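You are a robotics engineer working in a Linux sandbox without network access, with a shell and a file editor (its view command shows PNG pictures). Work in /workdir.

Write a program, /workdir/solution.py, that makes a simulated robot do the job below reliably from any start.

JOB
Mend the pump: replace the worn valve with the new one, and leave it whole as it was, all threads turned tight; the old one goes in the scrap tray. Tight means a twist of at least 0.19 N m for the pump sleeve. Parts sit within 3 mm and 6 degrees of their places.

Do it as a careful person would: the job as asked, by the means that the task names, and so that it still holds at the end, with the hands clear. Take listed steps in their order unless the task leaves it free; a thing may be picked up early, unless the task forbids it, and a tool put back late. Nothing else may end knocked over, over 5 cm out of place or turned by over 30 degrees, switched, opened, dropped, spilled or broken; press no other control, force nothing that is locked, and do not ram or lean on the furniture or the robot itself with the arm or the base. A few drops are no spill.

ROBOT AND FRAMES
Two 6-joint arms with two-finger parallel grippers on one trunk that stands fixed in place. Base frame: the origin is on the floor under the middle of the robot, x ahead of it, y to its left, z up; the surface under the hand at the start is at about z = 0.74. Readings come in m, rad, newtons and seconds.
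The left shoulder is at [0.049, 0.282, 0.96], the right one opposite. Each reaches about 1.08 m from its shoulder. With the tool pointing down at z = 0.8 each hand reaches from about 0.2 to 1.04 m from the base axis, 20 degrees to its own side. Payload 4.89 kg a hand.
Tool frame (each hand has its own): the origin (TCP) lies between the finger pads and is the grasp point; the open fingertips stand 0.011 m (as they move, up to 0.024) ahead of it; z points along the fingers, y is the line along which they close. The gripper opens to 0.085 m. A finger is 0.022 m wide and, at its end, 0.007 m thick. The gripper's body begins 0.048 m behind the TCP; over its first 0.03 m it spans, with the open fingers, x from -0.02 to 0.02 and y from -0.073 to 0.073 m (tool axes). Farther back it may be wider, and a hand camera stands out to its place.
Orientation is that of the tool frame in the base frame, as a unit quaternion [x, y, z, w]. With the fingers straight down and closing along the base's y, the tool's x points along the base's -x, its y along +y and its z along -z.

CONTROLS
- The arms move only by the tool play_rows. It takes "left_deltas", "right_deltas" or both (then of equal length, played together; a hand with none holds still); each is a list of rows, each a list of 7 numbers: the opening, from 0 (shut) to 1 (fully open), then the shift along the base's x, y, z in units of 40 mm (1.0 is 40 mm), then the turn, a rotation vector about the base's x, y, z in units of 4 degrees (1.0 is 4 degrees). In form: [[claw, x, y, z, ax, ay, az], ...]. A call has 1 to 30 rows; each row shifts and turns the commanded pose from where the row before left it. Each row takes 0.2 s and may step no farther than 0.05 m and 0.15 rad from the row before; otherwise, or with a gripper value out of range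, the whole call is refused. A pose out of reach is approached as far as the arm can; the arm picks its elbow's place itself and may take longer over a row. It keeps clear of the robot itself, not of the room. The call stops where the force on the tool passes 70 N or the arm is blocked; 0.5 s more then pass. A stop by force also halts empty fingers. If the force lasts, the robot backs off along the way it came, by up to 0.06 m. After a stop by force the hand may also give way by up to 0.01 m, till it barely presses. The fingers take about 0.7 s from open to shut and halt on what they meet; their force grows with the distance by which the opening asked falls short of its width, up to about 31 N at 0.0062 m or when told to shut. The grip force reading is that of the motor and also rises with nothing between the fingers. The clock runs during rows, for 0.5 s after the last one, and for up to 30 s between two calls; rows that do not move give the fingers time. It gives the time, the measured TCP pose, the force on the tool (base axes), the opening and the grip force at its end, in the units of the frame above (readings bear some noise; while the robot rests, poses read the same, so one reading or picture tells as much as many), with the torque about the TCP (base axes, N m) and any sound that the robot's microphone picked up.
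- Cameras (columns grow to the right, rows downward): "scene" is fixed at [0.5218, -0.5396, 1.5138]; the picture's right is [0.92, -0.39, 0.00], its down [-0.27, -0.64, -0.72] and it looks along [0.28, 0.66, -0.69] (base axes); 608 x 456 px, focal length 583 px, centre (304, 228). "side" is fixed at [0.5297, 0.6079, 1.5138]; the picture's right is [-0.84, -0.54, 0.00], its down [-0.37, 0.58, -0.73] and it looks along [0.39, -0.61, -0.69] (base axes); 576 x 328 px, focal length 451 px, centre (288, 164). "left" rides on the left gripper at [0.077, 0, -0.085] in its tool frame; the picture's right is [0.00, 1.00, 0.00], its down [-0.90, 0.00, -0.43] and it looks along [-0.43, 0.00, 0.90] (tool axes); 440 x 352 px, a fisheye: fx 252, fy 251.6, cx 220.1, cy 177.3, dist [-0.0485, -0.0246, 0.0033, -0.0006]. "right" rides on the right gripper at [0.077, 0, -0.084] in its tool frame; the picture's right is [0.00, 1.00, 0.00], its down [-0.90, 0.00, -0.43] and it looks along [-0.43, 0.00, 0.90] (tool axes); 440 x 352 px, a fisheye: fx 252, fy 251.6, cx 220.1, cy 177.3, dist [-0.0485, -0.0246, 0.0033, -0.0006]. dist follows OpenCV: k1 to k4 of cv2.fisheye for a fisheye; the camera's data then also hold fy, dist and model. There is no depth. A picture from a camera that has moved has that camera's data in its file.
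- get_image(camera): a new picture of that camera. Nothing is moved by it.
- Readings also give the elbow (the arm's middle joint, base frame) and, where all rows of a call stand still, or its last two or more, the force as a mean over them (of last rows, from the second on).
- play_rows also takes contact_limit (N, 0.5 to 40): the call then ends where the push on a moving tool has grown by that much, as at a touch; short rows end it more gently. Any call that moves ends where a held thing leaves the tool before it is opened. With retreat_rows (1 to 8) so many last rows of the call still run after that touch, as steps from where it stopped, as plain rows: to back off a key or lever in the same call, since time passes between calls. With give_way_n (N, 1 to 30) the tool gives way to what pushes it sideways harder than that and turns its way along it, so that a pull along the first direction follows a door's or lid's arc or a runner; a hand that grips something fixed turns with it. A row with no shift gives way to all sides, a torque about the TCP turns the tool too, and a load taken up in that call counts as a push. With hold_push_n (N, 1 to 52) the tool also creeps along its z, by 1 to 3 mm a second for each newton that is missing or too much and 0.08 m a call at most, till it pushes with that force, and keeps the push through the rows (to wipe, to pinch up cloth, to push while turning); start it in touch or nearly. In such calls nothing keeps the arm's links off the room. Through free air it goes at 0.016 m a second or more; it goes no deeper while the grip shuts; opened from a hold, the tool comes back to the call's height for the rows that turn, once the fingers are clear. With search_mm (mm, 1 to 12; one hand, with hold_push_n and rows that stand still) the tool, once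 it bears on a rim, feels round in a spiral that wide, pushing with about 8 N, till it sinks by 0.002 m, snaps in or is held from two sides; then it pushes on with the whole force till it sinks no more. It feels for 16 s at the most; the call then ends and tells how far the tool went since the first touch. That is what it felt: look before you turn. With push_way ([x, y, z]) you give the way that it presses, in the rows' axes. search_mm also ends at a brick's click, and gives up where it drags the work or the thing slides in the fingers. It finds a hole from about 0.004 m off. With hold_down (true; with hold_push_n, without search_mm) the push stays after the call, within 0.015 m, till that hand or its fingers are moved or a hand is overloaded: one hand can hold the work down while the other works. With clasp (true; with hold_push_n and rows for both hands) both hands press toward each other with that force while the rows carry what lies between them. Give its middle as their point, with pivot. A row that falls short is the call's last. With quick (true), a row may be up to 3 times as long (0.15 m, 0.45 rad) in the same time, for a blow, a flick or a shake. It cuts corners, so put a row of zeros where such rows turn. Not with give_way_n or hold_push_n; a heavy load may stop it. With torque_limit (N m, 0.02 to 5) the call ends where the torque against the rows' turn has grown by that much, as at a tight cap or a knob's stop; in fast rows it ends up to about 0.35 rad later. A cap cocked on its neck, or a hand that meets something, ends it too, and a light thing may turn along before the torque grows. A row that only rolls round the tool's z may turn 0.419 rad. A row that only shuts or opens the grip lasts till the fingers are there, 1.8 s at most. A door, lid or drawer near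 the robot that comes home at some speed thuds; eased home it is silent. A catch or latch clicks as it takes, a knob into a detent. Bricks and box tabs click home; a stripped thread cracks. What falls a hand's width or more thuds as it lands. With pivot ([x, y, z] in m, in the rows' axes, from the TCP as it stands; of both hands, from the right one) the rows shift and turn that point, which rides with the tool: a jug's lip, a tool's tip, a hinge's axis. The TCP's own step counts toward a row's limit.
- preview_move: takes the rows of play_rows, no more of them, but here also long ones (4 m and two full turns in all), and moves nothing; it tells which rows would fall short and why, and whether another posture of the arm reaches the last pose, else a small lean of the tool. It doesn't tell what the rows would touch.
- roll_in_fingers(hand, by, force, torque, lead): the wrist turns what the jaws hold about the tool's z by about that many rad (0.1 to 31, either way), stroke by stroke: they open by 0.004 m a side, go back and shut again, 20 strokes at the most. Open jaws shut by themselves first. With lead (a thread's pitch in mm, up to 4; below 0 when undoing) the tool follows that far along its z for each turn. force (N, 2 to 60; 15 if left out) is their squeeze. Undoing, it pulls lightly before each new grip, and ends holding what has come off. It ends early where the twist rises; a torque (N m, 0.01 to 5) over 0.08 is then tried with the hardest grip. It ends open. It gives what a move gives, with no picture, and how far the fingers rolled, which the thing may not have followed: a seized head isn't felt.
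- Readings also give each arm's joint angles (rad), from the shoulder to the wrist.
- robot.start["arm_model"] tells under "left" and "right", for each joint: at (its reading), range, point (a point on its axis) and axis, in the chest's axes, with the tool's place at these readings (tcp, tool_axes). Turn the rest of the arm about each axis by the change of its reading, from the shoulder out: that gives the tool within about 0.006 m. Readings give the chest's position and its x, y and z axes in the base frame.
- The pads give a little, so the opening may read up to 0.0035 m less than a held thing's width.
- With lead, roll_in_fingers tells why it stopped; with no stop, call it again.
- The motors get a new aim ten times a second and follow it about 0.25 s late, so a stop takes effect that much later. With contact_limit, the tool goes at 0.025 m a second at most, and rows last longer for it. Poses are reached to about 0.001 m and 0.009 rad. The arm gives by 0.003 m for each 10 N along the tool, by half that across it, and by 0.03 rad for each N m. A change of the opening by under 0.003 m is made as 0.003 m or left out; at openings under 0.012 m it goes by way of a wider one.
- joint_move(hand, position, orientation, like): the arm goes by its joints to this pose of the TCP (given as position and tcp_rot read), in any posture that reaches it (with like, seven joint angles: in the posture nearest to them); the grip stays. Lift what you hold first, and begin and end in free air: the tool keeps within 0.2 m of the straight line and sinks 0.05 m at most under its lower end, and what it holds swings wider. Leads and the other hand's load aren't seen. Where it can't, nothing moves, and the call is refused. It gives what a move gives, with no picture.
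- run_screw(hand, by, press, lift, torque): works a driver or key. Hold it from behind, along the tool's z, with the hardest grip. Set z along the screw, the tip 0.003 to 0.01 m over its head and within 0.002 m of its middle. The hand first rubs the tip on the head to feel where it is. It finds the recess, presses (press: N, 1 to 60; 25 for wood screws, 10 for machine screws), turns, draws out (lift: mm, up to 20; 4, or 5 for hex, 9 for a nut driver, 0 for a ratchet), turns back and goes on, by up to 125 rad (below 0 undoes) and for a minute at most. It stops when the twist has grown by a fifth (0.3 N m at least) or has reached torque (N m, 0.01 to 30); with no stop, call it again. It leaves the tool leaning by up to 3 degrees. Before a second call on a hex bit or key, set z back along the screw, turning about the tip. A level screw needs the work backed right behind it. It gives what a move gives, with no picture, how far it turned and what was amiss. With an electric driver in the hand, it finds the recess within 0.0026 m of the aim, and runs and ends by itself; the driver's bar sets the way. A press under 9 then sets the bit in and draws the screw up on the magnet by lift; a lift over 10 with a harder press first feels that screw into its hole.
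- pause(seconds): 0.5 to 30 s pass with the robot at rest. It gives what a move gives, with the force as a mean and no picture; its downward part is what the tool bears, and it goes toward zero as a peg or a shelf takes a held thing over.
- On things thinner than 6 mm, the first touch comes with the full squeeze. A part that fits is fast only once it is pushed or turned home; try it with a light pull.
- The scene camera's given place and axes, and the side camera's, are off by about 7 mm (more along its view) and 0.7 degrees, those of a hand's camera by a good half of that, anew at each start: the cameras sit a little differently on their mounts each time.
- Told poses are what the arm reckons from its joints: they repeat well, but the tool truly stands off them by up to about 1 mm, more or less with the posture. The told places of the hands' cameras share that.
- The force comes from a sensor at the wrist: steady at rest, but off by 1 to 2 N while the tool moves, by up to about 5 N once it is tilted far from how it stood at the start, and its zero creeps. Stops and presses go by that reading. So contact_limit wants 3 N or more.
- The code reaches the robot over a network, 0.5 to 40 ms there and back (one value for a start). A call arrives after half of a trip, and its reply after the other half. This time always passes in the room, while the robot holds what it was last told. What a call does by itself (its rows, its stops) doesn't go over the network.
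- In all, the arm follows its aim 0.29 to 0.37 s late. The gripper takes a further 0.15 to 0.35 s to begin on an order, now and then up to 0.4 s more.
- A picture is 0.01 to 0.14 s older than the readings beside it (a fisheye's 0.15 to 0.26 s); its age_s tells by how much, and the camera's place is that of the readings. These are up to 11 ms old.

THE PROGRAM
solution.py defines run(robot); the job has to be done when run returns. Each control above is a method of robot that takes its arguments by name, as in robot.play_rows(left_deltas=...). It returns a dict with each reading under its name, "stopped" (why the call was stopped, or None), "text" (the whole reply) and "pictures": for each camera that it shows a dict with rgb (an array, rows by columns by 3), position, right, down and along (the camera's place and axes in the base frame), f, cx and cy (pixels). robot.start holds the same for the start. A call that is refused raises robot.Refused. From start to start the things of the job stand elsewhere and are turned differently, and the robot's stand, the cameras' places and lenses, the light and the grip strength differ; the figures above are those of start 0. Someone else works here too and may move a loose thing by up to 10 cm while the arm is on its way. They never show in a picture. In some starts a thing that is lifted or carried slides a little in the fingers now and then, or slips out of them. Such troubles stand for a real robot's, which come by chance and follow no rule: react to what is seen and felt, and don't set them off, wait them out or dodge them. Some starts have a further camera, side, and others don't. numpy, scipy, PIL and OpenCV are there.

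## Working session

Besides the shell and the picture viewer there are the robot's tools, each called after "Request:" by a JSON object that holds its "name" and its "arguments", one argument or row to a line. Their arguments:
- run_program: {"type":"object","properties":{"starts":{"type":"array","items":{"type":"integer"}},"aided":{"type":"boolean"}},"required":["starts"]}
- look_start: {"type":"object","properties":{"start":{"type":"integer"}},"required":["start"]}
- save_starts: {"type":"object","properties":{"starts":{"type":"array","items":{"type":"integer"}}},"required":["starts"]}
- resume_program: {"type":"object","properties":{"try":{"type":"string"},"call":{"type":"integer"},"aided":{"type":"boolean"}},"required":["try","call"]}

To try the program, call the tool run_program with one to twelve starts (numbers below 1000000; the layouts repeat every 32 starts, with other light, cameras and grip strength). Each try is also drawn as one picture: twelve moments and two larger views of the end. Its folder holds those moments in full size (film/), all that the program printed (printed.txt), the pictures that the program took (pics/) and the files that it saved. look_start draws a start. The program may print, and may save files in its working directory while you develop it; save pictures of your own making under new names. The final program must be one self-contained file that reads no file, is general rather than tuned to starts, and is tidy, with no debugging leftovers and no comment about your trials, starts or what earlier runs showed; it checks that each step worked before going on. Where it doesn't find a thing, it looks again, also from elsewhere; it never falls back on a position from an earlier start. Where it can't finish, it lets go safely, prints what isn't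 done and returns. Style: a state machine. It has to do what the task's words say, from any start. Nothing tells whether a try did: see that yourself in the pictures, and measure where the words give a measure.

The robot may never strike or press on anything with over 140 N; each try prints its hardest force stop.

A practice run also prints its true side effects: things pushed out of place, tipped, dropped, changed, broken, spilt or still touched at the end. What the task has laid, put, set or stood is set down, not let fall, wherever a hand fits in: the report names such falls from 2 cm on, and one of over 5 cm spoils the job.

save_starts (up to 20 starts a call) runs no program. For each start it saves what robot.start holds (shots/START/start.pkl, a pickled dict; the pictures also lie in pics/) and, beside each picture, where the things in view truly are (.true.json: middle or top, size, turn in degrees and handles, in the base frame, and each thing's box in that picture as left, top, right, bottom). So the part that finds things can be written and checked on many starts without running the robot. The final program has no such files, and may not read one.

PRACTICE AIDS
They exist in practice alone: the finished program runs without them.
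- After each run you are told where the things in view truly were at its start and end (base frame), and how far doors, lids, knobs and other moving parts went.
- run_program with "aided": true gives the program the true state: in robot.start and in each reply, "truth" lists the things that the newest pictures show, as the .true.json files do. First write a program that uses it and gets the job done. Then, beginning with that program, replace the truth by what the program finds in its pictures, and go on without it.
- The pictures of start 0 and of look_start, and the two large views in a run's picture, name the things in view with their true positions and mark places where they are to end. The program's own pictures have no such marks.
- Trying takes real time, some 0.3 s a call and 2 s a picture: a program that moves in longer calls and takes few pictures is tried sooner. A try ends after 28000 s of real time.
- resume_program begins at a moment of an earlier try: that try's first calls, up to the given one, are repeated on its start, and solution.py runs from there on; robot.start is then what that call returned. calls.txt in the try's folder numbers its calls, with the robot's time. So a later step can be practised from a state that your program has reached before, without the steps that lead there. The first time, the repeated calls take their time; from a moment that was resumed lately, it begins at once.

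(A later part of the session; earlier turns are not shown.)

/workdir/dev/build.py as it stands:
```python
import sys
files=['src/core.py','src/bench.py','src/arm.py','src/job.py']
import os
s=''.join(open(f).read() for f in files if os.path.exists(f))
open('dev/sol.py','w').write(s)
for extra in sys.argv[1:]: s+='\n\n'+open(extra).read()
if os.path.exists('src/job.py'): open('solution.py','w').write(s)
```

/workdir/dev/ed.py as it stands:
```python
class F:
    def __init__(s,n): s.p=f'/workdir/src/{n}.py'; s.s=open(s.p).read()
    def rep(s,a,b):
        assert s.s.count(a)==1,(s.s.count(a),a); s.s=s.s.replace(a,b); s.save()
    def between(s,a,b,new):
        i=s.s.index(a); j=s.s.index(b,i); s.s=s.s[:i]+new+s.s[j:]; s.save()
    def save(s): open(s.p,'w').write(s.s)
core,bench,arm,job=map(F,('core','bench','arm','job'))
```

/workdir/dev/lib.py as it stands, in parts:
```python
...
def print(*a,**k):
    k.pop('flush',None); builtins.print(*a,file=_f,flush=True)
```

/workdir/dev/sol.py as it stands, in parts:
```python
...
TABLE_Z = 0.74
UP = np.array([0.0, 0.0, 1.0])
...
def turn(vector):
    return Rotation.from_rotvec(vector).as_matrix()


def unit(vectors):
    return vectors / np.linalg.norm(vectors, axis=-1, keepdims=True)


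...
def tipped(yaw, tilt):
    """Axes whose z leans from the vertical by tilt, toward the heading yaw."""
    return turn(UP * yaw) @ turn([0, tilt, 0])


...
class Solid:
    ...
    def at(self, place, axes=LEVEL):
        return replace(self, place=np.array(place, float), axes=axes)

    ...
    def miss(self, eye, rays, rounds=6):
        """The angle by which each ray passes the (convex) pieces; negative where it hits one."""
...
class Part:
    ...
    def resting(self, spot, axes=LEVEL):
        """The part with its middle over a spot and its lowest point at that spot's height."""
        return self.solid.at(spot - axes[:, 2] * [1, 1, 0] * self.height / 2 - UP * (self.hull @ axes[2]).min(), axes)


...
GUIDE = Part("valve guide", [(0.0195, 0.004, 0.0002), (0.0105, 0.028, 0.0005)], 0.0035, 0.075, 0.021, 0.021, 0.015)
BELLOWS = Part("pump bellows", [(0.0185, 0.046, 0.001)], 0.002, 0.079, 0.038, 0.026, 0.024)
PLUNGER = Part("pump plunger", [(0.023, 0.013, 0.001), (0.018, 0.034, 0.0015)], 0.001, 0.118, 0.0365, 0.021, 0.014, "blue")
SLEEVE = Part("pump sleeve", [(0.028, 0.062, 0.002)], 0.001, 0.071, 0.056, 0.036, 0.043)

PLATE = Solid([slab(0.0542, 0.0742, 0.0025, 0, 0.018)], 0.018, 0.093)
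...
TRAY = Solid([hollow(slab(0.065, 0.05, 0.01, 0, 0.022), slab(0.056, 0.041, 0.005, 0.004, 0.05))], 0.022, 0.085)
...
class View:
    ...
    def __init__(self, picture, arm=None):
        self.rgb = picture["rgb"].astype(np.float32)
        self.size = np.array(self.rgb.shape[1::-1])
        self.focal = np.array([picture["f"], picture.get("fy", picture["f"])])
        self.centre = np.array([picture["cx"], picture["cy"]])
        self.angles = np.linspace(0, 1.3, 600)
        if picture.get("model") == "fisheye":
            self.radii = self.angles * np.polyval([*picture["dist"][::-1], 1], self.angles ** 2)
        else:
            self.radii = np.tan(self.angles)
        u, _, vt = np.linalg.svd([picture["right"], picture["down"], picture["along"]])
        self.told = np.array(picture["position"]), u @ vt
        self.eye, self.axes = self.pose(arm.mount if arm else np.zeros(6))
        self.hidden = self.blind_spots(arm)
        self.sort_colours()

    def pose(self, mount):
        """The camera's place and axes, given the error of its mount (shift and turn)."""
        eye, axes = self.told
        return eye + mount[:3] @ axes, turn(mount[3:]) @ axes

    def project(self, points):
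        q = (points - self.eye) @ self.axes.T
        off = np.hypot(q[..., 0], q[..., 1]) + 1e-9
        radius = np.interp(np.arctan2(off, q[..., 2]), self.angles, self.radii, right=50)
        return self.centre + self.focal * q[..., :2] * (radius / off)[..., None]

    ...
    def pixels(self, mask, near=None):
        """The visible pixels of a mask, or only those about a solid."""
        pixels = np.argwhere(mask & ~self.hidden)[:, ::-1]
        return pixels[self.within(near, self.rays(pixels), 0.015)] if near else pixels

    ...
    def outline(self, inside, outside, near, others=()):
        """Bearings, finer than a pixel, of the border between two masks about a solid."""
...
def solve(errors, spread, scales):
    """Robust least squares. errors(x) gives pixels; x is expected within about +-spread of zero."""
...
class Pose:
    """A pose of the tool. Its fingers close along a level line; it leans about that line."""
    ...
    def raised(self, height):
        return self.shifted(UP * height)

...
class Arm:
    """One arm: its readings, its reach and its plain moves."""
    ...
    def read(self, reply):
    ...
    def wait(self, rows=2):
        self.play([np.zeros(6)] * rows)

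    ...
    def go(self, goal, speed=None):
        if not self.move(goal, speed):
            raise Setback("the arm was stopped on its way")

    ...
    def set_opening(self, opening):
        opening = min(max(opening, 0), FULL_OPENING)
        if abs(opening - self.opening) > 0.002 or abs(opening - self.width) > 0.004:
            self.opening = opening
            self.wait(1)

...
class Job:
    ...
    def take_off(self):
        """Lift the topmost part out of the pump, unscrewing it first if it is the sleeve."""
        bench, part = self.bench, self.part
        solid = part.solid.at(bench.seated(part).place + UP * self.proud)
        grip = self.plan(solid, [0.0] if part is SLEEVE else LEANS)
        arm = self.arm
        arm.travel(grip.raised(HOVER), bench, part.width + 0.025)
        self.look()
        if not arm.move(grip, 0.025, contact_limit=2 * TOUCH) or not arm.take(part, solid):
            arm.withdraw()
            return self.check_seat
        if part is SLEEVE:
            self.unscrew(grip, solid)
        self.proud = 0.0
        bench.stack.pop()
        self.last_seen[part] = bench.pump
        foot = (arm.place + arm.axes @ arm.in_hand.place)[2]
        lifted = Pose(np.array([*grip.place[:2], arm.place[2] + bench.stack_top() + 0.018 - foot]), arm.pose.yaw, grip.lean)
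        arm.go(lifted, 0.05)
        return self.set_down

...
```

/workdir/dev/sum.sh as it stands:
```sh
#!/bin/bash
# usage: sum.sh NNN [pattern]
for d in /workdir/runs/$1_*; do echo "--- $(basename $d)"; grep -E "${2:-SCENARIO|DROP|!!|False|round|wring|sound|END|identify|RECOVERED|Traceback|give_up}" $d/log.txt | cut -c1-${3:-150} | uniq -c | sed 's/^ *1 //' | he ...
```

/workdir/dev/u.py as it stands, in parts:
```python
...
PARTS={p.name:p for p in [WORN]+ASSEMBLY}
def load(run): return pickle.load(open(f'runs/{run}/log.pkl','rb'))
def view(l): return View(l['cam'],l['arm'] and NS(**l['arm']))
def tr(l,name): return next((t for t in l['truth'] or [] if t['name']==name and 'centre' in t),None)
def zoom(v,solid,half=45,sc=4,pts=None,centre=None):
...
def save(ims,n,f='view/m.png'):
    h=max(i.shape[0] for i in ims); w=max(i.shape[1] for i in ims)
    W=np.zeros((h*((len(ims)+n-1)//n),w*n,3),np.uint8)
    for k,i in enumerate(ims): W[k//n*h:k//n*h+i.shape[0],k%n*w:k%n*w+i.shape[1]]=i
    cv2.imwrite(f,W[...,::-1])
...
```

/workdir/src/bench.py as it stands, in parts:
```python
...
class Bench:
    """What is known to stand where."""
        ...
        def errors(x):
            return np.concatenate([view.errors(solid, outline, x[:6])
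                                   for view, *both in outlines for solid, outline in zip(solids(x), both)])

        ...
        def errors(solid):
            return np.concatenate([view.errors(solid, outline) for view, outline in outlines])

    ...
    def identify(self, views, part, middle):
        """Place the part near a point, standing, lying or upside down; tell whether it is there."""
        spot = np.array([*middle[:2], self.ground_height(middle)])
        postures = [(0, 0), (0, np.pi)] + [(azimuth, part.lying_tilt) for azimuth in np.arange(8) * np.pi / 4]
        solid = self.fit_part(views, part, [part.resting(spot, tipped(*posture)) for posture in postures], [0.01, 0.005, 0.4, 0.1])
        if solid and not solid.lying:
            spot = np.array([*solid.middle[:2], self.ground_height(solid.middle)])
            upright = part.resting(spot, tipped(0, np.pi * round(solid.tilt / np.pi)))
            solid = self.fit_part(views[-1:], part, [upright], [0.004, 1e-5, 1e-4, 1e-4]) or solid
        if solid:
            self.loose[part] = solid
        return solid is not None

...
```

```bash
cd /workdir && dev/sum.sh 018 "SCENARIO|DROP|!!|False|END|identify|RECOVERED|Traceback|give_up|plan.*(side )" 130 22
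```

```text
--- 018_start103
SCENARIO pump plunger tilt
   identify True [0.911 0.037 0.751] at [0.9089, 0.0364, 0.757] tilt 0 az 0 err [-0.1, 0.4, 0.0] truetilt 0
   plan left aside [0.79  0.15  0.861] yaw 0 lean 0
   plan left aside [0.79  0.15  0.896] yaw 0 lean 0
   DROP at [0.791 0.31  0.945] call 68
  !! Setback('a part slipped out of the fingers')
   identify True [0.736 0.422 0.751] at [0.7327, 0.4154, 0.757] tilt 180 az -180 err [1.7, 0.4, 0.0] truetilt 180
   plan left on its side [0.723 0.415 0.78 ] yaw 0 lean -40
   identify True [0.799 0.313 0.751] at [0.7922, 0.3097, 0.7624] tilt 104 az -151 err [1.2, 0.7, 1.4] truetilt 103
   plan left aside [0.779 0.302 0.776] yaw 29 lean -20
RECOVERED {'name': 'pump plunger', 'centre': [0.797, 0.311, 0.757], 'size': [0.046, 0.046, 0.034], 'yaw': 22.0, 'tilt': 0, 'foot_t
END t=255 calls 129 real 179
--- 018_start104
SCENARIO worn valve tilt
   identify True [0.734 0.134 0.751] at [0.735, 0.1324, 0.757] tilt 0 az -0 err [-0.0, -0.6, 0.0] truetilt 0
   plan left aside [0.84  0.199 0.861] yaw 0 lean 0
   plan left aside [0.84  0.199 0.896] yaw 0 lean 0
   plan left aside [0.84  0.199 0.861] yaw 0 lean 0
   plan left aside [0.84  0.199 0.854] yaw 0 lean 0
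   plan left aside [0.84  0.199 0.855] yaw 0 lean 0
   DROP at [0.64  0.12  0.918] call 123
  !! Setback('a part slipped out of the fingers')
   identify False [0.985 0.35  0.751] False
   identify True [0.549 0.064 0.751] at [0.5457, 0.0598, 0.7518] tilt 100 az -131 err [-0.3, -1.2, 2.8] truetilt 104
   tray False [0.953 0.038 0.74 ] [0.953, 0.043, 0.751]
  !! Setback('there is no clear way for the arm')
RECOVERED {'name': 'worn valve', 'centre': [0.641, 0.119, 0.757], 'size': [0.026, 0.026, 0.034], 'yaw': -118.0, 'tilt': 0, 'foot_t
END t=326 calls 174 real 240
--- 018_start105
SCENARIO pump sleeve tilt
   identify True [0.854 0.18  0.751] at [0.8545, 0.1802, 0.757] tilt 0 az 0 err [-0.5, 0.2, 0.0] truetilt 0
   plan left aside [0.74  0.15  0.861] yaw 0 lean 0
   DROP at [0.6   0.149 0.992] call 48
  !! Setback('a part slipped out of the fingers')
   identify True [ 0.562 -0.112  0.761] at [0.5567, -0.109, 0.7701] tilt 89 az 83 err [-0.3, -0.0, 2.1] truetilt 90
   plan left aside [ 0.558 -0.099  0.783] yaw 83 lean 20
   track False at [0.6, 0.15, 0.771] tilt 0 az 0 err [20.0, 2.0, 0.0] truetilt 180
   identify False [0.849 0.672 0.761] False
   identify True [0.594 0.159 0.761] at [0.5827, 0.1483, 0.771] tilt 180 az -180 err [2.7, 0.3, 0.0] truetilt 180
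   plan left on its side [0.574 0.148 0.788] yaw 0 lean -40
   track False at [0.5827, 0.1483, 0.771] tilt 180 az -180 err [2.7, 0.3, 0.0] truetilt 180
   identify True [0.593 0.162 0.761] at [0.5825, 0.1481, 0.771] tilt 180 az -180 err [2.5, 0.1, 0.0] truetilt 180
   plan left on its side [0.574 0.148 0.788] yaw 0 lean -40
   track False at [0.5825, 0.1481, 0.771] tilt 180 az -180 err [2.5, 0.1, 0.0] truetilt 180
   identify True [0.585 0.164 0.761] at [0.5827, 0.1481, 0.771] tilt 180 az -180 err [2.7, 0.1, 0.0] truetilt 180
   plan left on its side [0.574 0.148 0.788] yaw 0 lean -40
   track False at [0.5827, 0.1481, 0.771] tilt 180 az -180 err [2.7, 0.1, 0.0] truetilt 180
   identify True [0.581 0.164 0.761] at [0.5827, 0.1481, 0.771] tilt 180 az -180 err [2.7, 0.1, 0.0] truetilt 180
   plan left on its side [0.574 0.148 0.788] yaw 0 lean -40
   track False at [0.5827, 0.1481, 0.771] tilt 180 az -180 err [2.7, 0.1, 0.0] truetilt 180
   identify False [0.611 0.692 0.761] False
--- 018_start106
SCENARIO pump sleeve tilt
   identify True [ 0.799 -0.004  0.751] at [0.7988, -0.0056, 0.757] tilt 0 az 0 err [-0.2, 0.4, 0.0] truetilt 0
   plan left aside [0.89  0.15  0.861] yaw 0 lean 0
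   DROP at [0.75  0.149 0.985] call 47
  !! Setback('a part slipped out of the fingers')
   identify True [ 0.74  -0.114  0.761] at [0.736, -0.1106, 0.7693] tilt 87 az 85 err [0.0, 1.4, 1.3] truetilt 90
   plan left aside [ 0.737 -0.101  0.782] yaw 85 lean 20
   track False at [0.75, 0.15, 0.771] tilt 0 az 0 err [11.0, 0.0, 0.0] truetilt 180
   identify True [0.754 0.161 0.761] at [0.7461, 0.1567, 0.7754] tilt 75 az -45 err [7.1, 6.7, 4.4] truetilt 180
   plan left aside [0.753 0.15  0.789] yaw -45 lean 20
   plan left aside [0.749 0.144 0.789] yaw -48 lean 20
   track False at [0.75, 0.15, 0.771] tilt 0 az 0 err [5.0, 6.0, 3.0] truetilt 90
   identify False [0.858 0.671 0.761] False
   identify True [0.748 0.147 0.761] at [0.7447, 0.1448, 0.7691] tilt 90 az -179 err [-0.3, 0.8, 1.1] truetilt 90
   plan left aside [0.735 0.145 0.782] yaw 1 lean -20
RECOVERED {'name': 'pump sleeve', 'centre': [0.749, 0.158, 0.771], 'size': [0.056, 0.056, 0.062], 'yaw': 14.0, 'tilt': 180, 'foot_
END t=285 calls 151 real 199
--- 018_start107
SCENARIO pump sleeve tilt
   identify True [0.798 0.073 0.751] at [0.7993, 0.0742, 0.757] tilt 0 az -0 err [-0.7, 0.2, 0.0] truetilt 0
   plan left aside [0.69  0.1   0.861] yaw 0 lean 0
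   DROP at [0.55  0.1   0.989] call 48
  !! Setback('a part slipped out of the fingers')
   identify False [0.956 0.391 0.761] False
  !! Setback('there is no clear way for the arm')
   identify True [ 0.426 -0.126  0.761] at [0.4225, -0.1226, 0.771] tilt 0 az -180 err [-0.5, -0.6, -0.0] truetilt 0
RECOVERED {'name': 'pump sleeve', 'centre': [0.423, -0.122, 0.771], 'size': [0.056, 0.056, 0.062], 'yaw': -55.0, 'tilt': 0, 'foot_
END t=189 calls 81 real 130
--- 018_start108
SCENARIO pump bellows tilt
   identify True [0.924 0.027 0.751] at [0.9258, 0.0256, 0.757] tilt 0 az -180 err [0.8, -1.4, 0.0] truetilt 0
   plan left aside [0.741 0.199 0.861] yaw 0 lean 0
   plan left aside [0.741 0.199 0.896] yaw 0 lean 0
   plan left aside [0.741 0.199 0.861] yaw 0 lean 0
   DROP at [0.62  0.081 0.945] call 90
  !! Setback('a part slipped out of the fingers')
   identify True [0.495 0.21  0.755] at [0.4942, 0.2086, 0.7619] tilt 92 az -67 err [0.2, -0.4, 2.9] truetilt 89
   plan left aside [0.497 0.203 0.778] yaw 113 lean -10
RECOVERED {'name': 'pump bellows', 'centre': [0.62, 0.068, 0.763], 'size': [0.038, 0.038, 0.046], 'yaw': 163.0, 'tilt': 180, 'foot
END t=254 calls 126 real 173
--- 018_start109
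SCENARIO pump bellows tilt
   identify True [0.961 0.073 0.751] at [0.9497, 0.0779, 0.757] tilt 0 az 0 err [-0.3, 0.9, 0.0] truetilt 0
   plan left aside [0.79  0.1   0.861] yaw 0 lean 0
   plan left aside [0.79  0.1   0.896] yaw 0 lean 0
   plan left aside [0.79  0.1   0.861] yaw 0 lean 0
   DROP at [0.67  0.22  0.915] call 85
  !! Setback('a part slipped out of the fingers')
   identify True [0.65  0.235 0.755] at [0.6483, 0.2343, 0.7619] tilt 88 az 130 err [0.3, -1.7, 2.9] truetilt 89
   plan left aside [0.643 0.241 0.777] yaw -50 lean -20
RECOVERED {'name': 'pump bellows', 'centre': [0.667, 0.215, 0.763], 'size': [0.038, 0.038, 0.046], 'yaw': -60.0, 'tilt': 180, 'foo
END t=245 calls 120 real 173
--- 018_start110
SCENARIO worn valve tilt
   identify True [0.89  0.117 0.751] at [0.8807, 0.118, 0.757] tilt 0 az -0 err [0.7, -1.0, 0.0] truetilt 0
   plan left aside [0.79  0.199 0.861] yaw 0 lean 0
   plan left aside [0.79  0.199 0.896] yaw 0 lean 0
   plan left aside [0.79  0.199 0.861] yaw 0 lean 0
   plan left aside [0.79  0.199 0.854] yaw 0 lean 0
   DROP at [ 0.829 -0.071  0.902] call 125
  !! Setback('a part slipped out of the fingers')
   identify False [ 1.013 -0.475  0.751] False
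   identify True [ 0.804 -0.062  0.751] at [0.8041, -0.0589, 0.7546] tilt 107 az 85 err [0.1, -1.9, 1.6] truetilt 104
RECOVERED {'name': 'worn valve', 'centre': [0.804, -0.057, 0.753], 'size': [0.026, 0.026, 0.034], 'yaw': -55.0, 'tilt': 104, 'foot
END t=292 calls 149 real 200
--- 018_start112
SCENARIO worn valve tilt
   identify True [ 0.776 -0.004  0.751] at [0.778, -0.0016, 0.757] tilt 0 az -180 err [1.0, -0.6, 0.0] truetilt 0
   plan left aside [0.691 0.099 0.861] yaw 0 lean 0
   plan left aside [0.691 0.099 0.896] yaw 0 lean 0
   plan left aside [0.691 0.099 0.861] yaw 0 lean 0
   plan left aside [0.691 0.099 0.854] yaw 0 lean 0
   DROP at [ 0.678 -0.084  0.921] call 128
  !! Setback('a part slipped out of the fingers')
   identify True [ 0.675 -0.033  0.751] at [0.6697, -0.037, 0.7562] tilt 103 az -92 err [0.7, 2.0, -2.8] truetilt 136
  !! plan Setback('no grip on the worn valve is in reach')
  !! Setback('no grip on the worn valve is in reach')
  !! plan Setback('no grip on the worn valve is in reach')
  !! Setback('no grip on the worn valve is in reach')
  !! plan Setback('no grip on the worn valve is in reach')
  !! Setback('no grip on the worn valve is in reach')
  !! plan Setback('no grip on the worn valve is in reach')
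  !! Setback('no grip on the worn valve is in reach')
  !! plan Setback('no grip on the worn valve is in reach')
  !! Setback('no grip on the worn valve is in reach')
  !! plan Setback('no grip on the worn valve is in reach')
  !! Setback('no grip on the worn valve is in reach')
  !! plan Setback('no grip on the worn valve is in reach')
--- 018_start114
SCENARIO valve guide tilt
   identify False [ 0.745 -0.246  0.751] False
   identify True [ 0.74  -0.228  0.751] at [0.7398, -0.2247, 0.757] tilt 0 az 0 err [0.8, -0.7, 0.0] truetilt 0
   plan right aside [ 0.811 -0.3    0.861] yaw 0 lean 0
   plan right aside [ 0.808 -0.3    0.898] yaw 0 lean -10
   plan right aside [ 0.808 -0.3    0.861] yaw 0 lean -10
   track False at [0.73, 0.01, 0.763] tilt 0 az 0 err [0.0, 0.0, 0.0] truetilt 0
  !! Setback('no hand can look at that place')
   identify True [0.735 0.012 0.755] at [0.7309, 0.009, 0.763] tilt 0 az -0 err [0.9, -1.0, 0.0] truetilt 0
  !! plan Setback('no grip on the valve guide is in reach')
  !! Setback('no grip on the valve guide is in reach')
  !! plan Setback('no grip on the valve guide is in reach')
  !! Setback('no grip on the valve guide is in reach')
  !! plan Setback('no grip on the valve guide is in reach')
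  !! Setback('no grip on the valve guide is in reach')
  !! plan Setback('no grip on the valve guide is in reach')
  !! Setback('no grip on the valve guide is in reach')
  !! plan Setback('no grip on the valve guide is in reach')
  !! Setback('no grip on the valve guide is in reach')
  !! plan Setback('no grip on the valve guide is in reach')
  !! Setback('no grip on the valve guide is in reach')
  !! plan Setback('no grip on the valve guide is in reach')
--- 018_start116
SCENARIO pump bellows tilt
   identify True [0.911 0.047 0.751] at [0.9126, 0.0464, 0.757] tilt 0 az -0 err [0.6, 0.4, 0.0] truetilt 0
   plan left aside [0.841 0.201 0.861] yaw 0 lean 0
   plan left aside [0.841 0.201 0.896] yaw 0 lean 0
   plan left aside [0.841 0.201 0.861] yaw 0 lean 0
   DROP at [0.72 0.32 0.91] call 90
  !! Setback('a part slipped out of the fingers')
   identify True [0.656 0.237 0.755] at [0.6553, 0.2383, 0.763] tilt 0 az -0 err [1.3, 0.3, 0.0] truetilt 180
RECOVERED {'name': 'pump bellows', 'centre': [0.654, 0.238, 0.763], 'size': [0.038, 0.038, 0.046], 'yaw': 42.0, 'tilt': 180, 'foot
END t=221 calls 106 real 148
--- 018_start118
SCENARIO pump sleeve tilt
   identify True [ 0.855 -0.122  0.751] at [0.8553, -0.1232, 0.757] tilt 0 az -0 err [0.3, -0.2, 0.0] truetilt 0
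   plan left aside [0.79  0.051 0.861] yaw 0 lean 0
   DROP at [0.651 0.05  0.983] call 49
  !! Setback('a part slipped out of the fingers')
   identify False [ 1.014 -0.166  0.761] False
   identify True [0.646 0.144 0.761] at [0.6359, 0.1354, 0.771] tilt 0 az 180 err [2.9, 0.4, 0.0] truetilt 180
RECOVERED {'name': 'pump sleeve', 'centre': [0.633, 0.135, 0.771], 'size': [0.056, 0.056, 0.062], 'yaw': -176.0, 'tilt': 180, 'foo
END t=177 calls 73 real 121
```

```bash
cd /workdir && cat > /tmp/g.py <<'EOF'
exec(open('dev/u.py').read())
ims=[]
for run,name in (('018_start108','pump bellows'),('018_start109','pump bellows'),('018_start116','pump bellows'),('018_start105','pump sleeve'),('018_start106','pump sleeve')):
    ls=[l for l in load(run) if l['part']==name and tr(l,name) and l['arm'] and l['state'] in ('search','pick_up','set_down') and np.linalg.norm(l['cam']['position']-np.array(tr(l,name)['centre']))<0.26]
    ls=ls[:4]+ls[-1:] if len(ls)>5 else ls
    for l in ls:
        v=view(l); t=tr(l,name); im=zoom(v,None,60,2,centre=np.array(t['centre'])); cv2.putText(im,f"{t['tilt']} {l['state']}",(3,15),0,.5,(255,255,255)); ims.append(im)
    ims+=[np.zeros((240,240,3),np.uint8)]*(5-len(ls))
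save(ims,5)
EOF
python3 /tmp/g.py
```

```text
(no output)
```

View /workdir/view/m.png

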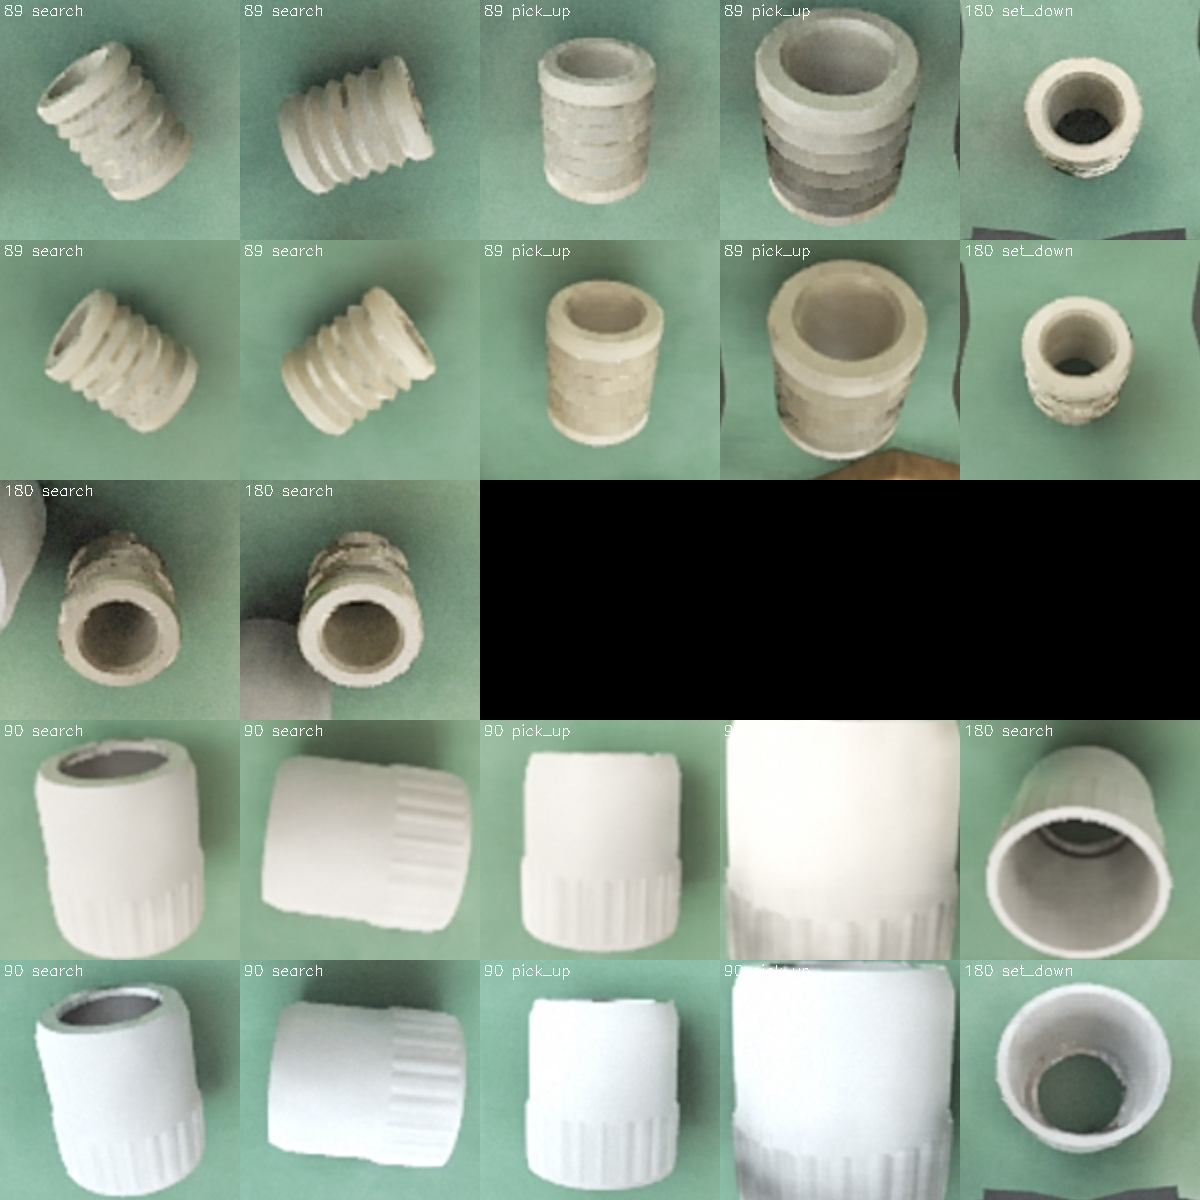

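```bash
cd /workdir && cat > /tmp/h.py <<'EOF'
exec(open('dev/u.py').read())
W=np.full((800,1300,3),255,np.uint8)
for row,(name,runs) in enumerate((('pump sleeve',(('018_start105',83),('018_start106',85))),('pump bellows',(('018_start108',-67),('018_start109',130))))):
    p=PARTS[name]; y0=390+400*row; R0=p.radius*1000-8
    for k in range(0,70,5): cv2.line(W,(50+k*18,y0-380),(50+k*18,y0),(220,220,220)); cv2.putText(W,str(k),(45+k*18,y0+8),0,.4,(0,0,0))
    for k in range(12): cv2.line(W,(50,y0-k*30),(1290,y0-k*30),(220,220,220)); cv2.putText(W,str(R0+k),(5,y0-k*30),0,.4,(0,0,0))
    for (run,az),col in zip(runs,((255,0,0),(0,0,255))):
        ls=[l for l in load(run) if l['part']==name and tr(l,name) and l['arm'] and 80<tr(l,name)['tilt']<100 and np.linalg.norm(l['cam']['position']-np.array(tr(l,name)['centre']))<0.26][:3]
        for l in ls:
            v=view(l); t=tr(l,name); ax=tipped(np.radians(az+180),np.pi/2); c=np.array(t['centre'])
            g=p.solid.at(c-ax[:,2]*p.height/2,ax); o=v.outline(~v.ground,v.ground,g)
            mv=lambda x:(lambda a:g.at(c+[*x[:2],0]-a[:,2]*p.height/2,a))(tipped(np.radians(az+180)+x[2],np.pi/2))
            s=mv(solve(lambda x:v.errors(mv(x),o),[.003,.003,.2],[6,3,3,3]))
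            rays=o@v.axes; n=np.cross(rays,s.axis); d=np.abs((v.eye-s.place)@unit(n).T)
            m=np.cross(n,rays); h=((v.eye-s.place)*m).sum(1)/(m@s.axis)
            for a,b in zip(h,d): cv2.circle(W,(int(50+a*18000),int(y0-(b*1000-R0)*30)),2,col,-1) if b*1000>R0 else 0
cv2.imwrite('view/m.png',W)
EOF
python3 /tmp/h.py
```

```text
(no output)
```

View /workdir/view/m.png

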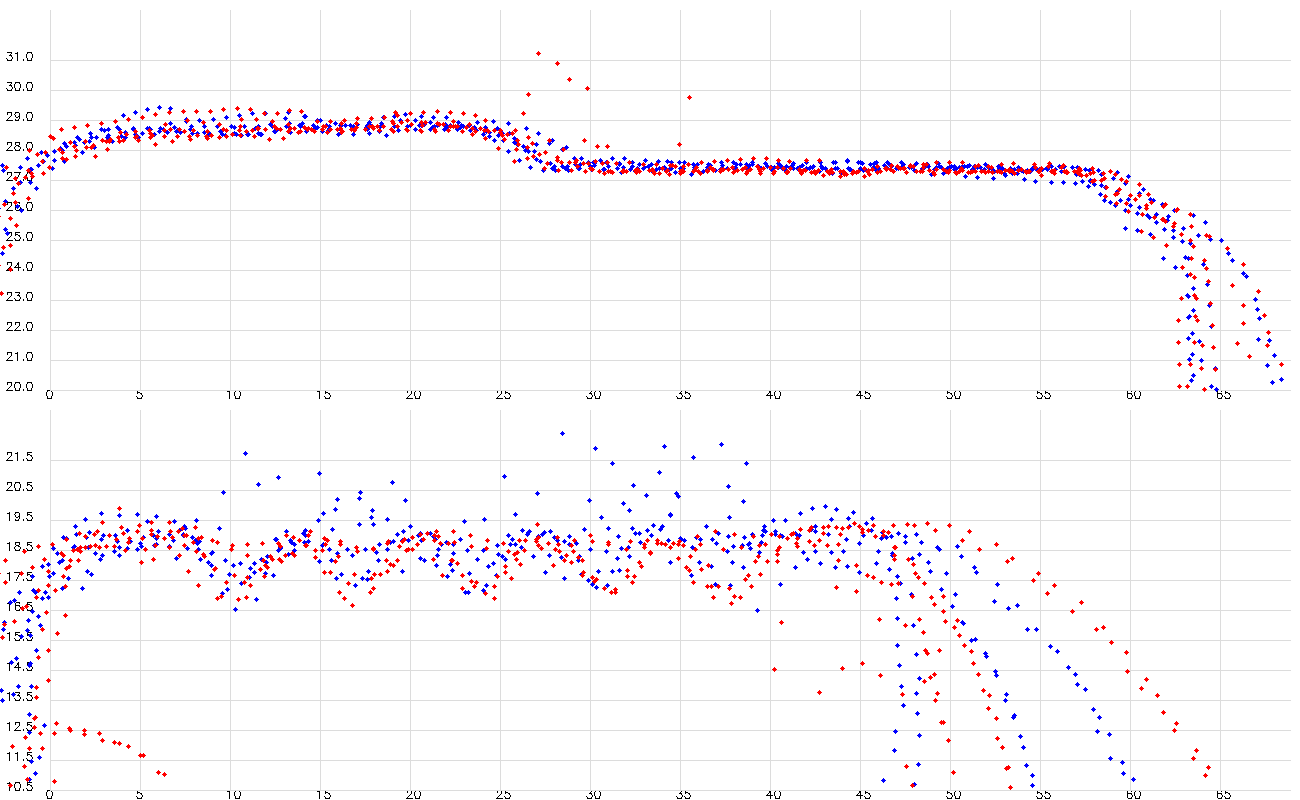

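```bash
cd /workdir && grep -A3 "== pick_up pump bellows" runs/018_start10[89]/log.txt | cut -c1-150; grep "take True" runs/018_start10[89]/log.txt | cut -c1-100; tail -1 runs/018_start108/calls.txt;  cat > dev/x_b.py <<'EOF'
def run(robot):
    arm = Arm(robot, "left")
    f = open('log.txt','w')
    def P(*a): print(*a, file=f, flush=True)
    def T():
        r = robot.get_image(camera='left'); return [(t['centre'], t['tilt'], t['size']) for t in r['truth'] if t['name'] in ('pump bellows',)]
    arm.opening = 0.065
    arm.go(arm.pose.raised(0.05))
    arm.go(Pose(np.array([.62,.068,.87]))); P(T())
    for tip in (0.040,0.034,0.028,0.02,0.012,0.006,0.002):
        arm.go(Pose(np.array([.62,.068,.74+tip+0.0225])),0.03)
        arm.set_opening(0); arm.wait(2); P(tip, arm.width)
        arm.set_opening(0.065)
EOF
python3 dev/build.py dev/x_b.py
```

```text
runs/018_start108/log.txt:== pick_up pump bellows aside t=221 call 106
runs/018_start108/log.txt-   plan left aside [0.497 0.203 0.778] yaw 113 lean -10
runs/018_start108/log.txt-   track True at [0.4957, 0.208, 0.7619] tilt 92 az -68 err [1.7, -1.0, 2.9] truetilt 89
runs/018_start108/log.txt-   track True at [0.4959, 0.2073, 0.7619] tilt 92 az -68 err [1.9, -1.7, 2.9] truetilt 89
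--
runs/018_start109/log.txt:== pick_up pump bellows aside t=217 call 101
runs/018_start109/log.txt-   plan left aside [0.643 0.241 0.777] yaw -50 lean -20
runs/018_start109/log.txt-   track True at [0.6482, 0.2362, 0.7619] tilt 88 az 128 err [0.2, 0.2, 2.9] truetilt 89
runs/018_start109/log.txt-   track True at [0.6474, 0.2368, 0.7619] tilt 88 az 128 err [-0.6, 0.8, 2.9] truetilt 89
runs/018_start108/log.txt:   take True 0.0561 [-1.0, -0.0, 50.4] y -1.1
runs/018_start108/log.txt:   take True 0.0363 [0.2, -0.0, 36.6] y -0.7
runs/018_start108/log.txt:   take True 0.0381 [-0.4, -0.0, 43.0] y -0.3
runs/018_start108/log.txt:   take True 0.0369 [-24.6, -0.0, 19.3] y -0.4
runs/018_start109/log.txt:   take True 0.056 [-0.0, -0.0, 50.3] y -0.9
runs/018_start109/log.txt:   take True 0.0364 [-0.0, -0.0, 37.2] y -0.1
runs/018_start109/log.txt:   take True 0.038 [0.7, 0.0, 42.7] y 0.6
runs/018_start109/log.txt:   take True 0.0368 [-23.4, -0.0, 26.0] y -1.0
126 254.2 s get_image
```

Request:
{"name": "resume_program", "arguments": {
  "try": "runs/018_start108",
  "call": 126,
  "aided": true
}}

```text
start 108: the program ran to its end; ended at 300 s after 31 calls; force stops 0; side effects: none; picture: runs/019_start108/film.png
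truly, at the start (base frame, m): new valve middle [0.925, 0.027, 0.757], turned 136.0 degrees; pump plunger middle [0.74, 0.2, 0.875], turned -90.0 degrees; pump sleeve middle [0.74, 0.2, 0.842], turned -90.0 degrees; scrap tray top [0.712, -0.048, 0.744], turned 91.0 degrees; scrap tray middle [0.712, -0.048, 0.751], turned 91.0 degrees
truly, at the end (base frame, m): new valve middle [0.925, 0.027, 0.757], turned 136.0 degrees; valve guide middle [0.74, 0.2, 0.829], turned -90.0 degrees; pump bellows middle [0.621, 0.068, 0.763], turned 165.0 degrees; pump plunger middle [0.739, 0.36, 0.757], turned -90.0 degrees; pump sleeve middle [0.6, 0.201, 0.771], turned -90.0 degrees; worn valve middle [0.74, 0.2, 0.828], turned -90.0 degrees; scrap tray top [0.712, -0.048, 0.744], turned 91.0 degrees; scrap tray middle [0.712, -0.048, 0.751], turned 91.0 degrees
```

```bash
cd /workdir && cat runs/019_start108/log.txt; grep -h -B1 -A3 "== take_off pump bellows\|== pick_up pump bellows" runs/016_*/log.txt | grep "take True" | cut -c1-25 | sort | uniq -c
```

```text
[([0.62, 0.068, 0.763], 180, [0.038, 0.038, 0.046])]
0.04 0.0369
0.034 0.0369
0.028 0.0369
0.02 0.0369
0.012 0.0369
0.006 0.0369
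0.002 0.0369
      1    take True 0.0379 [0.4,
      1    take True 0.038 [-0.0,
      1    take True 0.038 [-0.1,
      1    take True 0.038 [-0.2,
      1    take True 0.038 [-0.6,
      1    take True 0.038 [0.0, 
      1    take True 0.0381 [-0.4
      1    take True 0.0381 [-0.6
      1    take True 0.0381 [0.2,
      1    take True 0.0381 [0.6,
      1    take True 0.0381 [1.4,
```

```bash
cd /workdir && cat > dev/x_b.py <<'EOF'
def run(robot):
    arm = Arm(robot, "left")
    f = open('log.txt','w')
    def P(*a): print(*a, file=f, flush=True)
    def T():
        r = robot.get_image(camera='left'); return [t for t in r['truth'] if t['name'] in ('pump bellows',)][0]
    arm.opening = 0.065
    arm.wait(); t=T(); c=t['centre'][:2]
    arm.go(arm.pose.raised(0.05))
    arm.go(Pose(np.array([*c,.87])))
    for tip,yaw in ((0.02,0),(.02,5),(.02,10),(.02,17),(.02,25),(.02,33),(.02,47),(0.035,47),(0.040,47),(.043,47),(.001,47)):
        arm.go(Pose(np.array([*c,.74+tip+0.0225]),np.radians(yaw)),0.03)
        arm.set_opening(0); arm.wait(1); P(tip, yaw, arm.width, T()['yaw'])
        arm.set_opening(0.065)
EOF
python3 dev/build.py dev/x_b.py; grep "== take_off valve guide" runs/016_start100/log.txt
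```

```text
== take_off valve guide aside t=200 call 96
```

Request:
{"name": "resume_program", "arguments": {
  "try": "runs/018_start108",
  "call": 126,
  "aided": true
}}

```text
start 108: the program ran to its end; ended at 322 s after 59 calls; force stops 0; side effects: none; picture: runs/020_start108/film.png
truly, at the start (base frame, m): new valve middle [0.925, 0.027, 0.757], turned 136.0 degrees; pump plunger middle [0.74, 0.2, 0.875], turned -90.0 degrees; pump sleeve middle [0.74, 0.2, 0.842], turned -90.0 degrees; scrap tray top [0.712, -0.048, 0.744], turned 91.0 degrees; scrap tray middle [0.712, -0.048, 0.751], turned 91.0 degrees
truly, at the end (base frame, m): new valve middle [0.925, 0.027, 0.757], turned 136.0 degrees; valve guide middle [0.74, 0.2, 0.829], turned -90.0 degrees; pump bellows middle [0.62, 0.068, 0.763], turned 162.0 degrees; pump plunger middle [0.739, 0.36, 0.757], turned -90.0 degrees; pump sleeve middle [0.6, 0.201, 0.771], turned -90.0 degrees; worn valve middle [0.74, 0.2, 0.828], turned -90.0 degrees; scrap tray top [0.712, -0.048, 0.744], turned 91.0 degrees; scrap tray middle [0.712, -0.048, 0.751], turned 91.0 degrees
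```

Request:
{"name": "resume_program", "arguments": {
  "try": "runs/016_start100",
  "call": 96,
  "aided": true
}}

```text
start 100: the program ran to its end; ended at 265 s after 59 calls; force stops 0; side effects: none; picture: runs/021_start100/film.png
truly, at the start (base frame, m): new valve middle [0.702, 0.113, 0.757], turned -23.0 degrees; pump plunger middle [0.74, 0.25, 0.875], turned -90.0 degrees; pump sleeve middle [0.74, 0.25, 0.842], turned -90.0 degrees; scrap tray top [0.826, 0.098, 0.744], turned -60.0 degrees
truly, at the end (base frame, m): new valve middle [0.702, 0.113, 0.757], turned -23.0 degrees; valve guide middle [0.74, 0.25, 0.829], turned -90.0 degrees; pump bellows middle [0.621, 0.371, 0.763], turned -88.0 degrees; pump plunger middle [0.741, 0.41, 0.757], turned -90.0 degrees; pump sleeve middle [0.6, 0.25, 0.771], turned -90.0 degrees; worn valve middle [0.74, 0.25, 0.828], turned -90.0 degrees; scrap tray top [0.826, 0.098, 0.744], turned -60.0 degrees; scrap tray middle [0.826, 0.098, 0.751], turned -60.0 degrees; pump leaflet middle [1.067, 0.346, 0.873], turned -82.0 degrees
```

```bash
cd /workdir && paste runs/020_start108/log.txt runs/021_start100/log.txt
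```

```text
0.02 0 0.0369 163.0	0.02 0 0.038 -91.0
0.02 5 0.0375 163.0	0.02 5 0.0376 -91.0
0.02 10 0.0381 163.0	0.02 10 0.0373 -91.0
0.02 17 0.0381 163.0	0.02 17 0.0373 -91.0
0.02 25 0.0372 163.0	0.02 25 0.0376 -90.0
0.02 33 0.0372 163.0	0.02 33 0.038 -90.0
0.02 47 0.0381 163.0	0.02 47 0.0367 -90.0
0.035 47 0.0381 163.0	0.035 47 0.0367 -90.0
0.04 47 0.0375 162.0	0.04 47 0.0367 -90.0
0.043 47 0.0375 162.0	0.043 47 0.0 -88.0
0.001 47 0.0375 162.0	0.001 47 0.0367 -88.0
```

```bash
cd /workdir && python3 - <<'EOF'
exec(open('/workdir/dev/ed.py').read())
core.rep('[(0.028, 0.062, 0.002)], 0.001','[(0.0284, 0.0255, 0.0015), (0.0271, 0.062, 0.003)], 0.001')
core.rep('[(0.0185, 0.046, 0.001)]','[(0.0186, 0.046, 0.001)]')
bench.rep("postures = [(0, 0), (0, np.pi)] + [(azimuth, part.lying_tilt) for azimuth in np.arange(8) * np.pi / 4]",
"postures = [(0, 0)] + [(0, np.pi)] * (part is not BELLOWS) + [(k * np.pi / 4, part.lying_tilt) for k in range(8)]")
EOF
python3 dev/build.py dev/trace.py
cat > dev/t_ident.py <<'EOF'
exec(open('dev/u.py').read())
from multiprocessing import Pool
def mk(L,i):
    b=Bench(); t=next(tr(l,'pump sleeve') for l in L if tr(l,'pump sleeve')); b.pump=np.array([*t['centre'][:2],TABLE_Z]); b.plate=PLATE.at(b.pump); b.stack=[]
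    T={}
    for l in L[:i+1]:
        for t in l['truth'] or []:
            if 'centre' in t: T[t['name']]=t
    t=T.get('scrap tray'); b.tray=TRAY.at([*t['centre'][:2],TABLE_Z],turn(UP*np.radians(t['yaw']))) if t else TRAY.at([5,5,0])
    for n,p in PARTS.items():
        if n in T and n!=L[i]['part']:
            if T[n]['centre'][2]>0.8: b.stack.append(p)
            else: b.loose[p]=p.solid.at(np.array(T[n]['centre'])-UP*p.height/2)
    return b,T
def job(run):
    L=load(run); out=[]
    for i in range(1,len(L)):
        l=L[i]; t=l['part'] and tr(l,l['part'])
        near=lambda l:l['state']=='search' and t and np.linalg.norm(view(l).project(np.array(t['centre']))-[220,177])<45 and np.linalg.norm(l['cam']['position']-np.array(t['centre']))<0.28
        if not(t and near(l) and near(L[i-1])) or (l['part']=='new valve' and not t['tilt']) or (out and out[-1][0]==i-1): continue
        b,T=mk(L,i); p=PARTS[l['part']]; t0=time.time()
        ok=b.identify([view(L[i-1]),view(l)],p,np.array(t['centre'])+[.006,.008,0]); s=b.loose.get(p)
        out.append((i,f"{run} {i} {p.name} true {t['tilt']} -> "+(f"{np.degrees(s.tilt):.0f} az {np.degrees(s.azimuth):.0f} err {(s.middle-t['centre'])*1000}" if ok else 'NONE')+f' {time.time()-t0:.1f}s'))
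    return [o[1] for o in out]
if __name__=='__main__':
    for o in Pool(2).map(job,sorted(r[5:] for a in sys.argv[1:] for r in glob.glob(f'runs/{a}*'))): print(*o,sep='\n') if o else 0
EOF
python3 dev/t_ident.py 018
cat > /tmp/i.py <<'EOF'
exec(open('dev/u.py').read())
ims=[]
for run in ('018_start105','018_start106'):
  for l in [l for l in load(run) if l['part']=='pump sleeve' and tr(l,'pump sleeve') and tr(l,'pump sleeve')['tilt']==180 and l['state']!='take_off'][:5]:
    v=view(l); t=tr(l,'pump sleeve'); s=SLEEVE.solid.at(np.array(t['centre'])+UP*.031,tipped(0,np.pi))
    v.rgb[v.ground]*=[.6,1,.6]; ims.append(zoom(v,s,70,2,v.outline(~v.ground,v.ground,s)))
save(ims,5)
EOF
python3 /tmp/i.py
```

```text
018_start103 17 pump plunger true 180 -> 180 az -180 err [1.72 0.43 0.  ] 1.0s
018_start103 22 pump plunger true 103 -> 104 az -151 err [1.19 0.74 1.43] 1.0s
018_start104 25 worn valve true 104 -> 100 az -130 err [-0.47 -1.14  3.08] 0.8s
018_start105 16 pump sleeve true 90 -> 90 az -98 err [-0.63  0.3   2.23] 1.6s
018_start105 24 pump sleeve true 180 -> 180 az 180 err [ 1.92 -0.04  0.  ] 1.8s
018_start105 28 pump sleeve true 180 -> 180 az 180 err [ 1.71 -0.15  0.  ] 1.8s
018_start105 32 pump sleeve true 180 -> 180 az 180 err [1.84 0.02 0.  ] 1.8s
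018_start105 36 pump sleeve true 180 -> 180 az 180 err [1.78 0.04 0.  ] 2.0s
018_start105 42 pump sleeve true 180 -> 180 az 180 err [2.2  0.15 0.  ] 1.7s
018_start106 15 pump sleeve true 90 -> 91 az -96 err [-0.14  1.71  1.85] 1.5s
018_start106 21 pump sleeve true 180 -> 180 az 180 err [1.65 0.85 0.  ] 2.0s
018_start106 30 pump sleeve true 90 -> 90 az 0 err [-0.91  0.4   1.6 ] 1.9s
018_start107 20 pump sleeve true 0 -> 0 az -180 err [ 0.47 -0.28 -0.  ] 1.6s
018_start108 20 pump bellows true 89 -> 88 az 113 err [ 1.06 -2.23  2.66] 0.6s
018_start109 19 pump bellows true 89 -> 88 az 130 err [ 0.38 -1.64  2.68] 0.5s
018_start110 25 worn valve true 104 -> 100 az -86 err [ 1.4  -2.56 -2.81] 1.0s
018_start112 24 worn valve true 136 -> 103 az -91 err [ 0.65  2.03 -2.96] 1.0s
018_start114 24 pump bellows true 0 -> 0 az -0 err [ 0.83 -0.96  0.  ] 0.6s
018_start116 20 pump bellows true 180 -> 0 az -0 err [1.45 0.21 0.  ] 0.7s
018_start118 17 pump sleeve true 180 -> 180 az 180 err [2.64 0.64 0.  ] 1.5s
```

View /workdir/view/m.png

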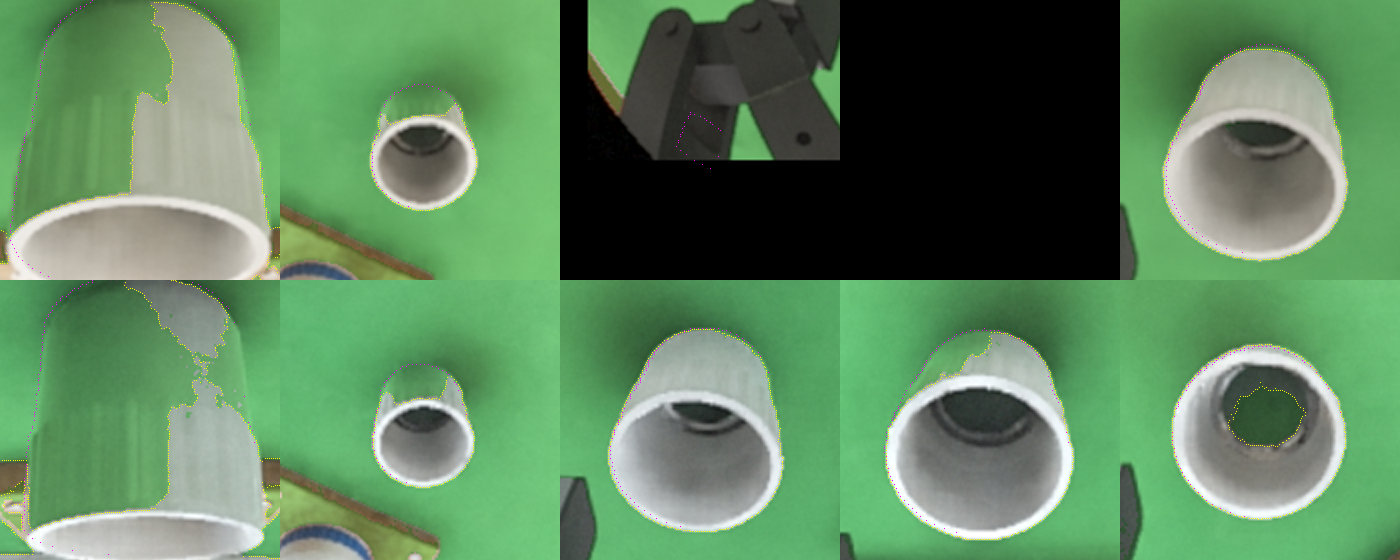

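```bash
cd /workdir && cat > /tmp/j.py <<'EOF'
exec(open('dev/u.py').read())
from multiprocessing import Pool
def job(run):
    out=[]
    for l in load(run):
        if l['state'] not in('pick_up','set_down','search') or not l['arm']: continue
        t=tr(l,l['part'])
        if not t or t['tilt'] not in (0,180) or t['centre'][2]>0.78 or np.linalg.norm(l['cam']['position']-np.array(t['centre']))>0.28: continue
        p=PARTS[l['part']]; v=view(l); s=p.resting(np.array([*t['centre'][:2],t['foot_top_z'][0]]),tipped(0,np.radians(t['tilt'])))
        sm=np.log(cv2.GaussianBlur(v.rgb,(0,0),.7)+4); c=np.stack([sm[...,0]-sm[...,1],sm[...,2]-sm[...,1],sm[...,1]],-1)
        px=v.pixels(np.indices(v.hidden.shape).sum(0)%2==0,s); e=s.miss(v.eye,v.rays(px),4)*v.focal[0]
        ins,ar=(tuple(px[k,::-1].T) for k in (e<-3,(e>4)&(e<14)))
        g=v.green[ar]
        if g.sum()<200 or len(ins[0])<50: continue
        m=np.median(c[ar][g],0); A=c[ar][g]-m; I=c[ins]-m; I=I[v.green[ins]]
        f=lambda a:a[:,0]+a[:,1]
        out.append((run,p.name,round(v.green[ins].mean(),2),np.percentile(f(A),[90,99]),np.percentile(f(I),[5,25,50]) if len(I)>20 else None))
    return out
R=sum(Pool(2).map(job,[r[5:] for r in glob.glob('runs/01[68]_*')]),[])
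A=np.array([r[3] for r in R]); print(len(R),'table 90/99 pct: mean',A.mean(0),'95th',np.percentile(A,95,axis=0),'max',A.max(0))
for r in sorted(R,key=lambda r:-r[2])[:16]: print(*r)
EOF
python3 /tmp/j.py
```

```text
251 table 90/99 pct: mean [0.05 0.08] 95th [0.08 0.14] max [0.12 0.23]
018_start106 pump sleeve 0.61 [0.05 0.22] [0.03 0.09 0.15]
018_start105 pump sleeve 0.38 [0.06 0.08] [0.03 0.11 0.17]
018_start105 pump sleeve 0.36 [0.07 0.08] [0.02 0.12 0.19]
018_start105 pump sleeve 0.35 [0.06 0.08] [0.   0.12 0.19]
018_start105 pump sleeve 0.34 [0.07 0.08] [0.02 0.12 0.19]
018_start105 pump sleeve 0.34 [0.07 0.08] [0.03 0.12 0.2 ]
018_start106 pump sleeve 0.2 [0.04 0.06] [-0.    0.04  0.09]
018_start106 pump sleeve 0.17 [0.07 0.1 ] [0.13 0.16 0.18]
018_start106 pump sleeve 0.16 [0.07 0.1 ] [0.14 0.17 0.19]
018_start105 pump sleeve 0.09 [0.11 0.13] [0.04 0.07 0.19]
018_start105 pump sleeve 0.09 [0.06 0.1 ] [0.08 0.17 0.23]
018_start105 pump sleeve 0.08 [0.06 0.09] [0.08 0.17 0.23]
018_start105 pump sleeve 0.07 [0.06 0.1 ] [0.11 0.18 0.23]
018_start105 pump sleeve 0.07 [0.06 0.09] [0.01 0.1  0.2 ]
018_start105 pump sleeve 0.06 [0.06 0.11] [0.12 0.2  0.24]
018_start106 pump sleeve 0.06 [0.07 0.11] [0.11 0.16 0.22]
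```

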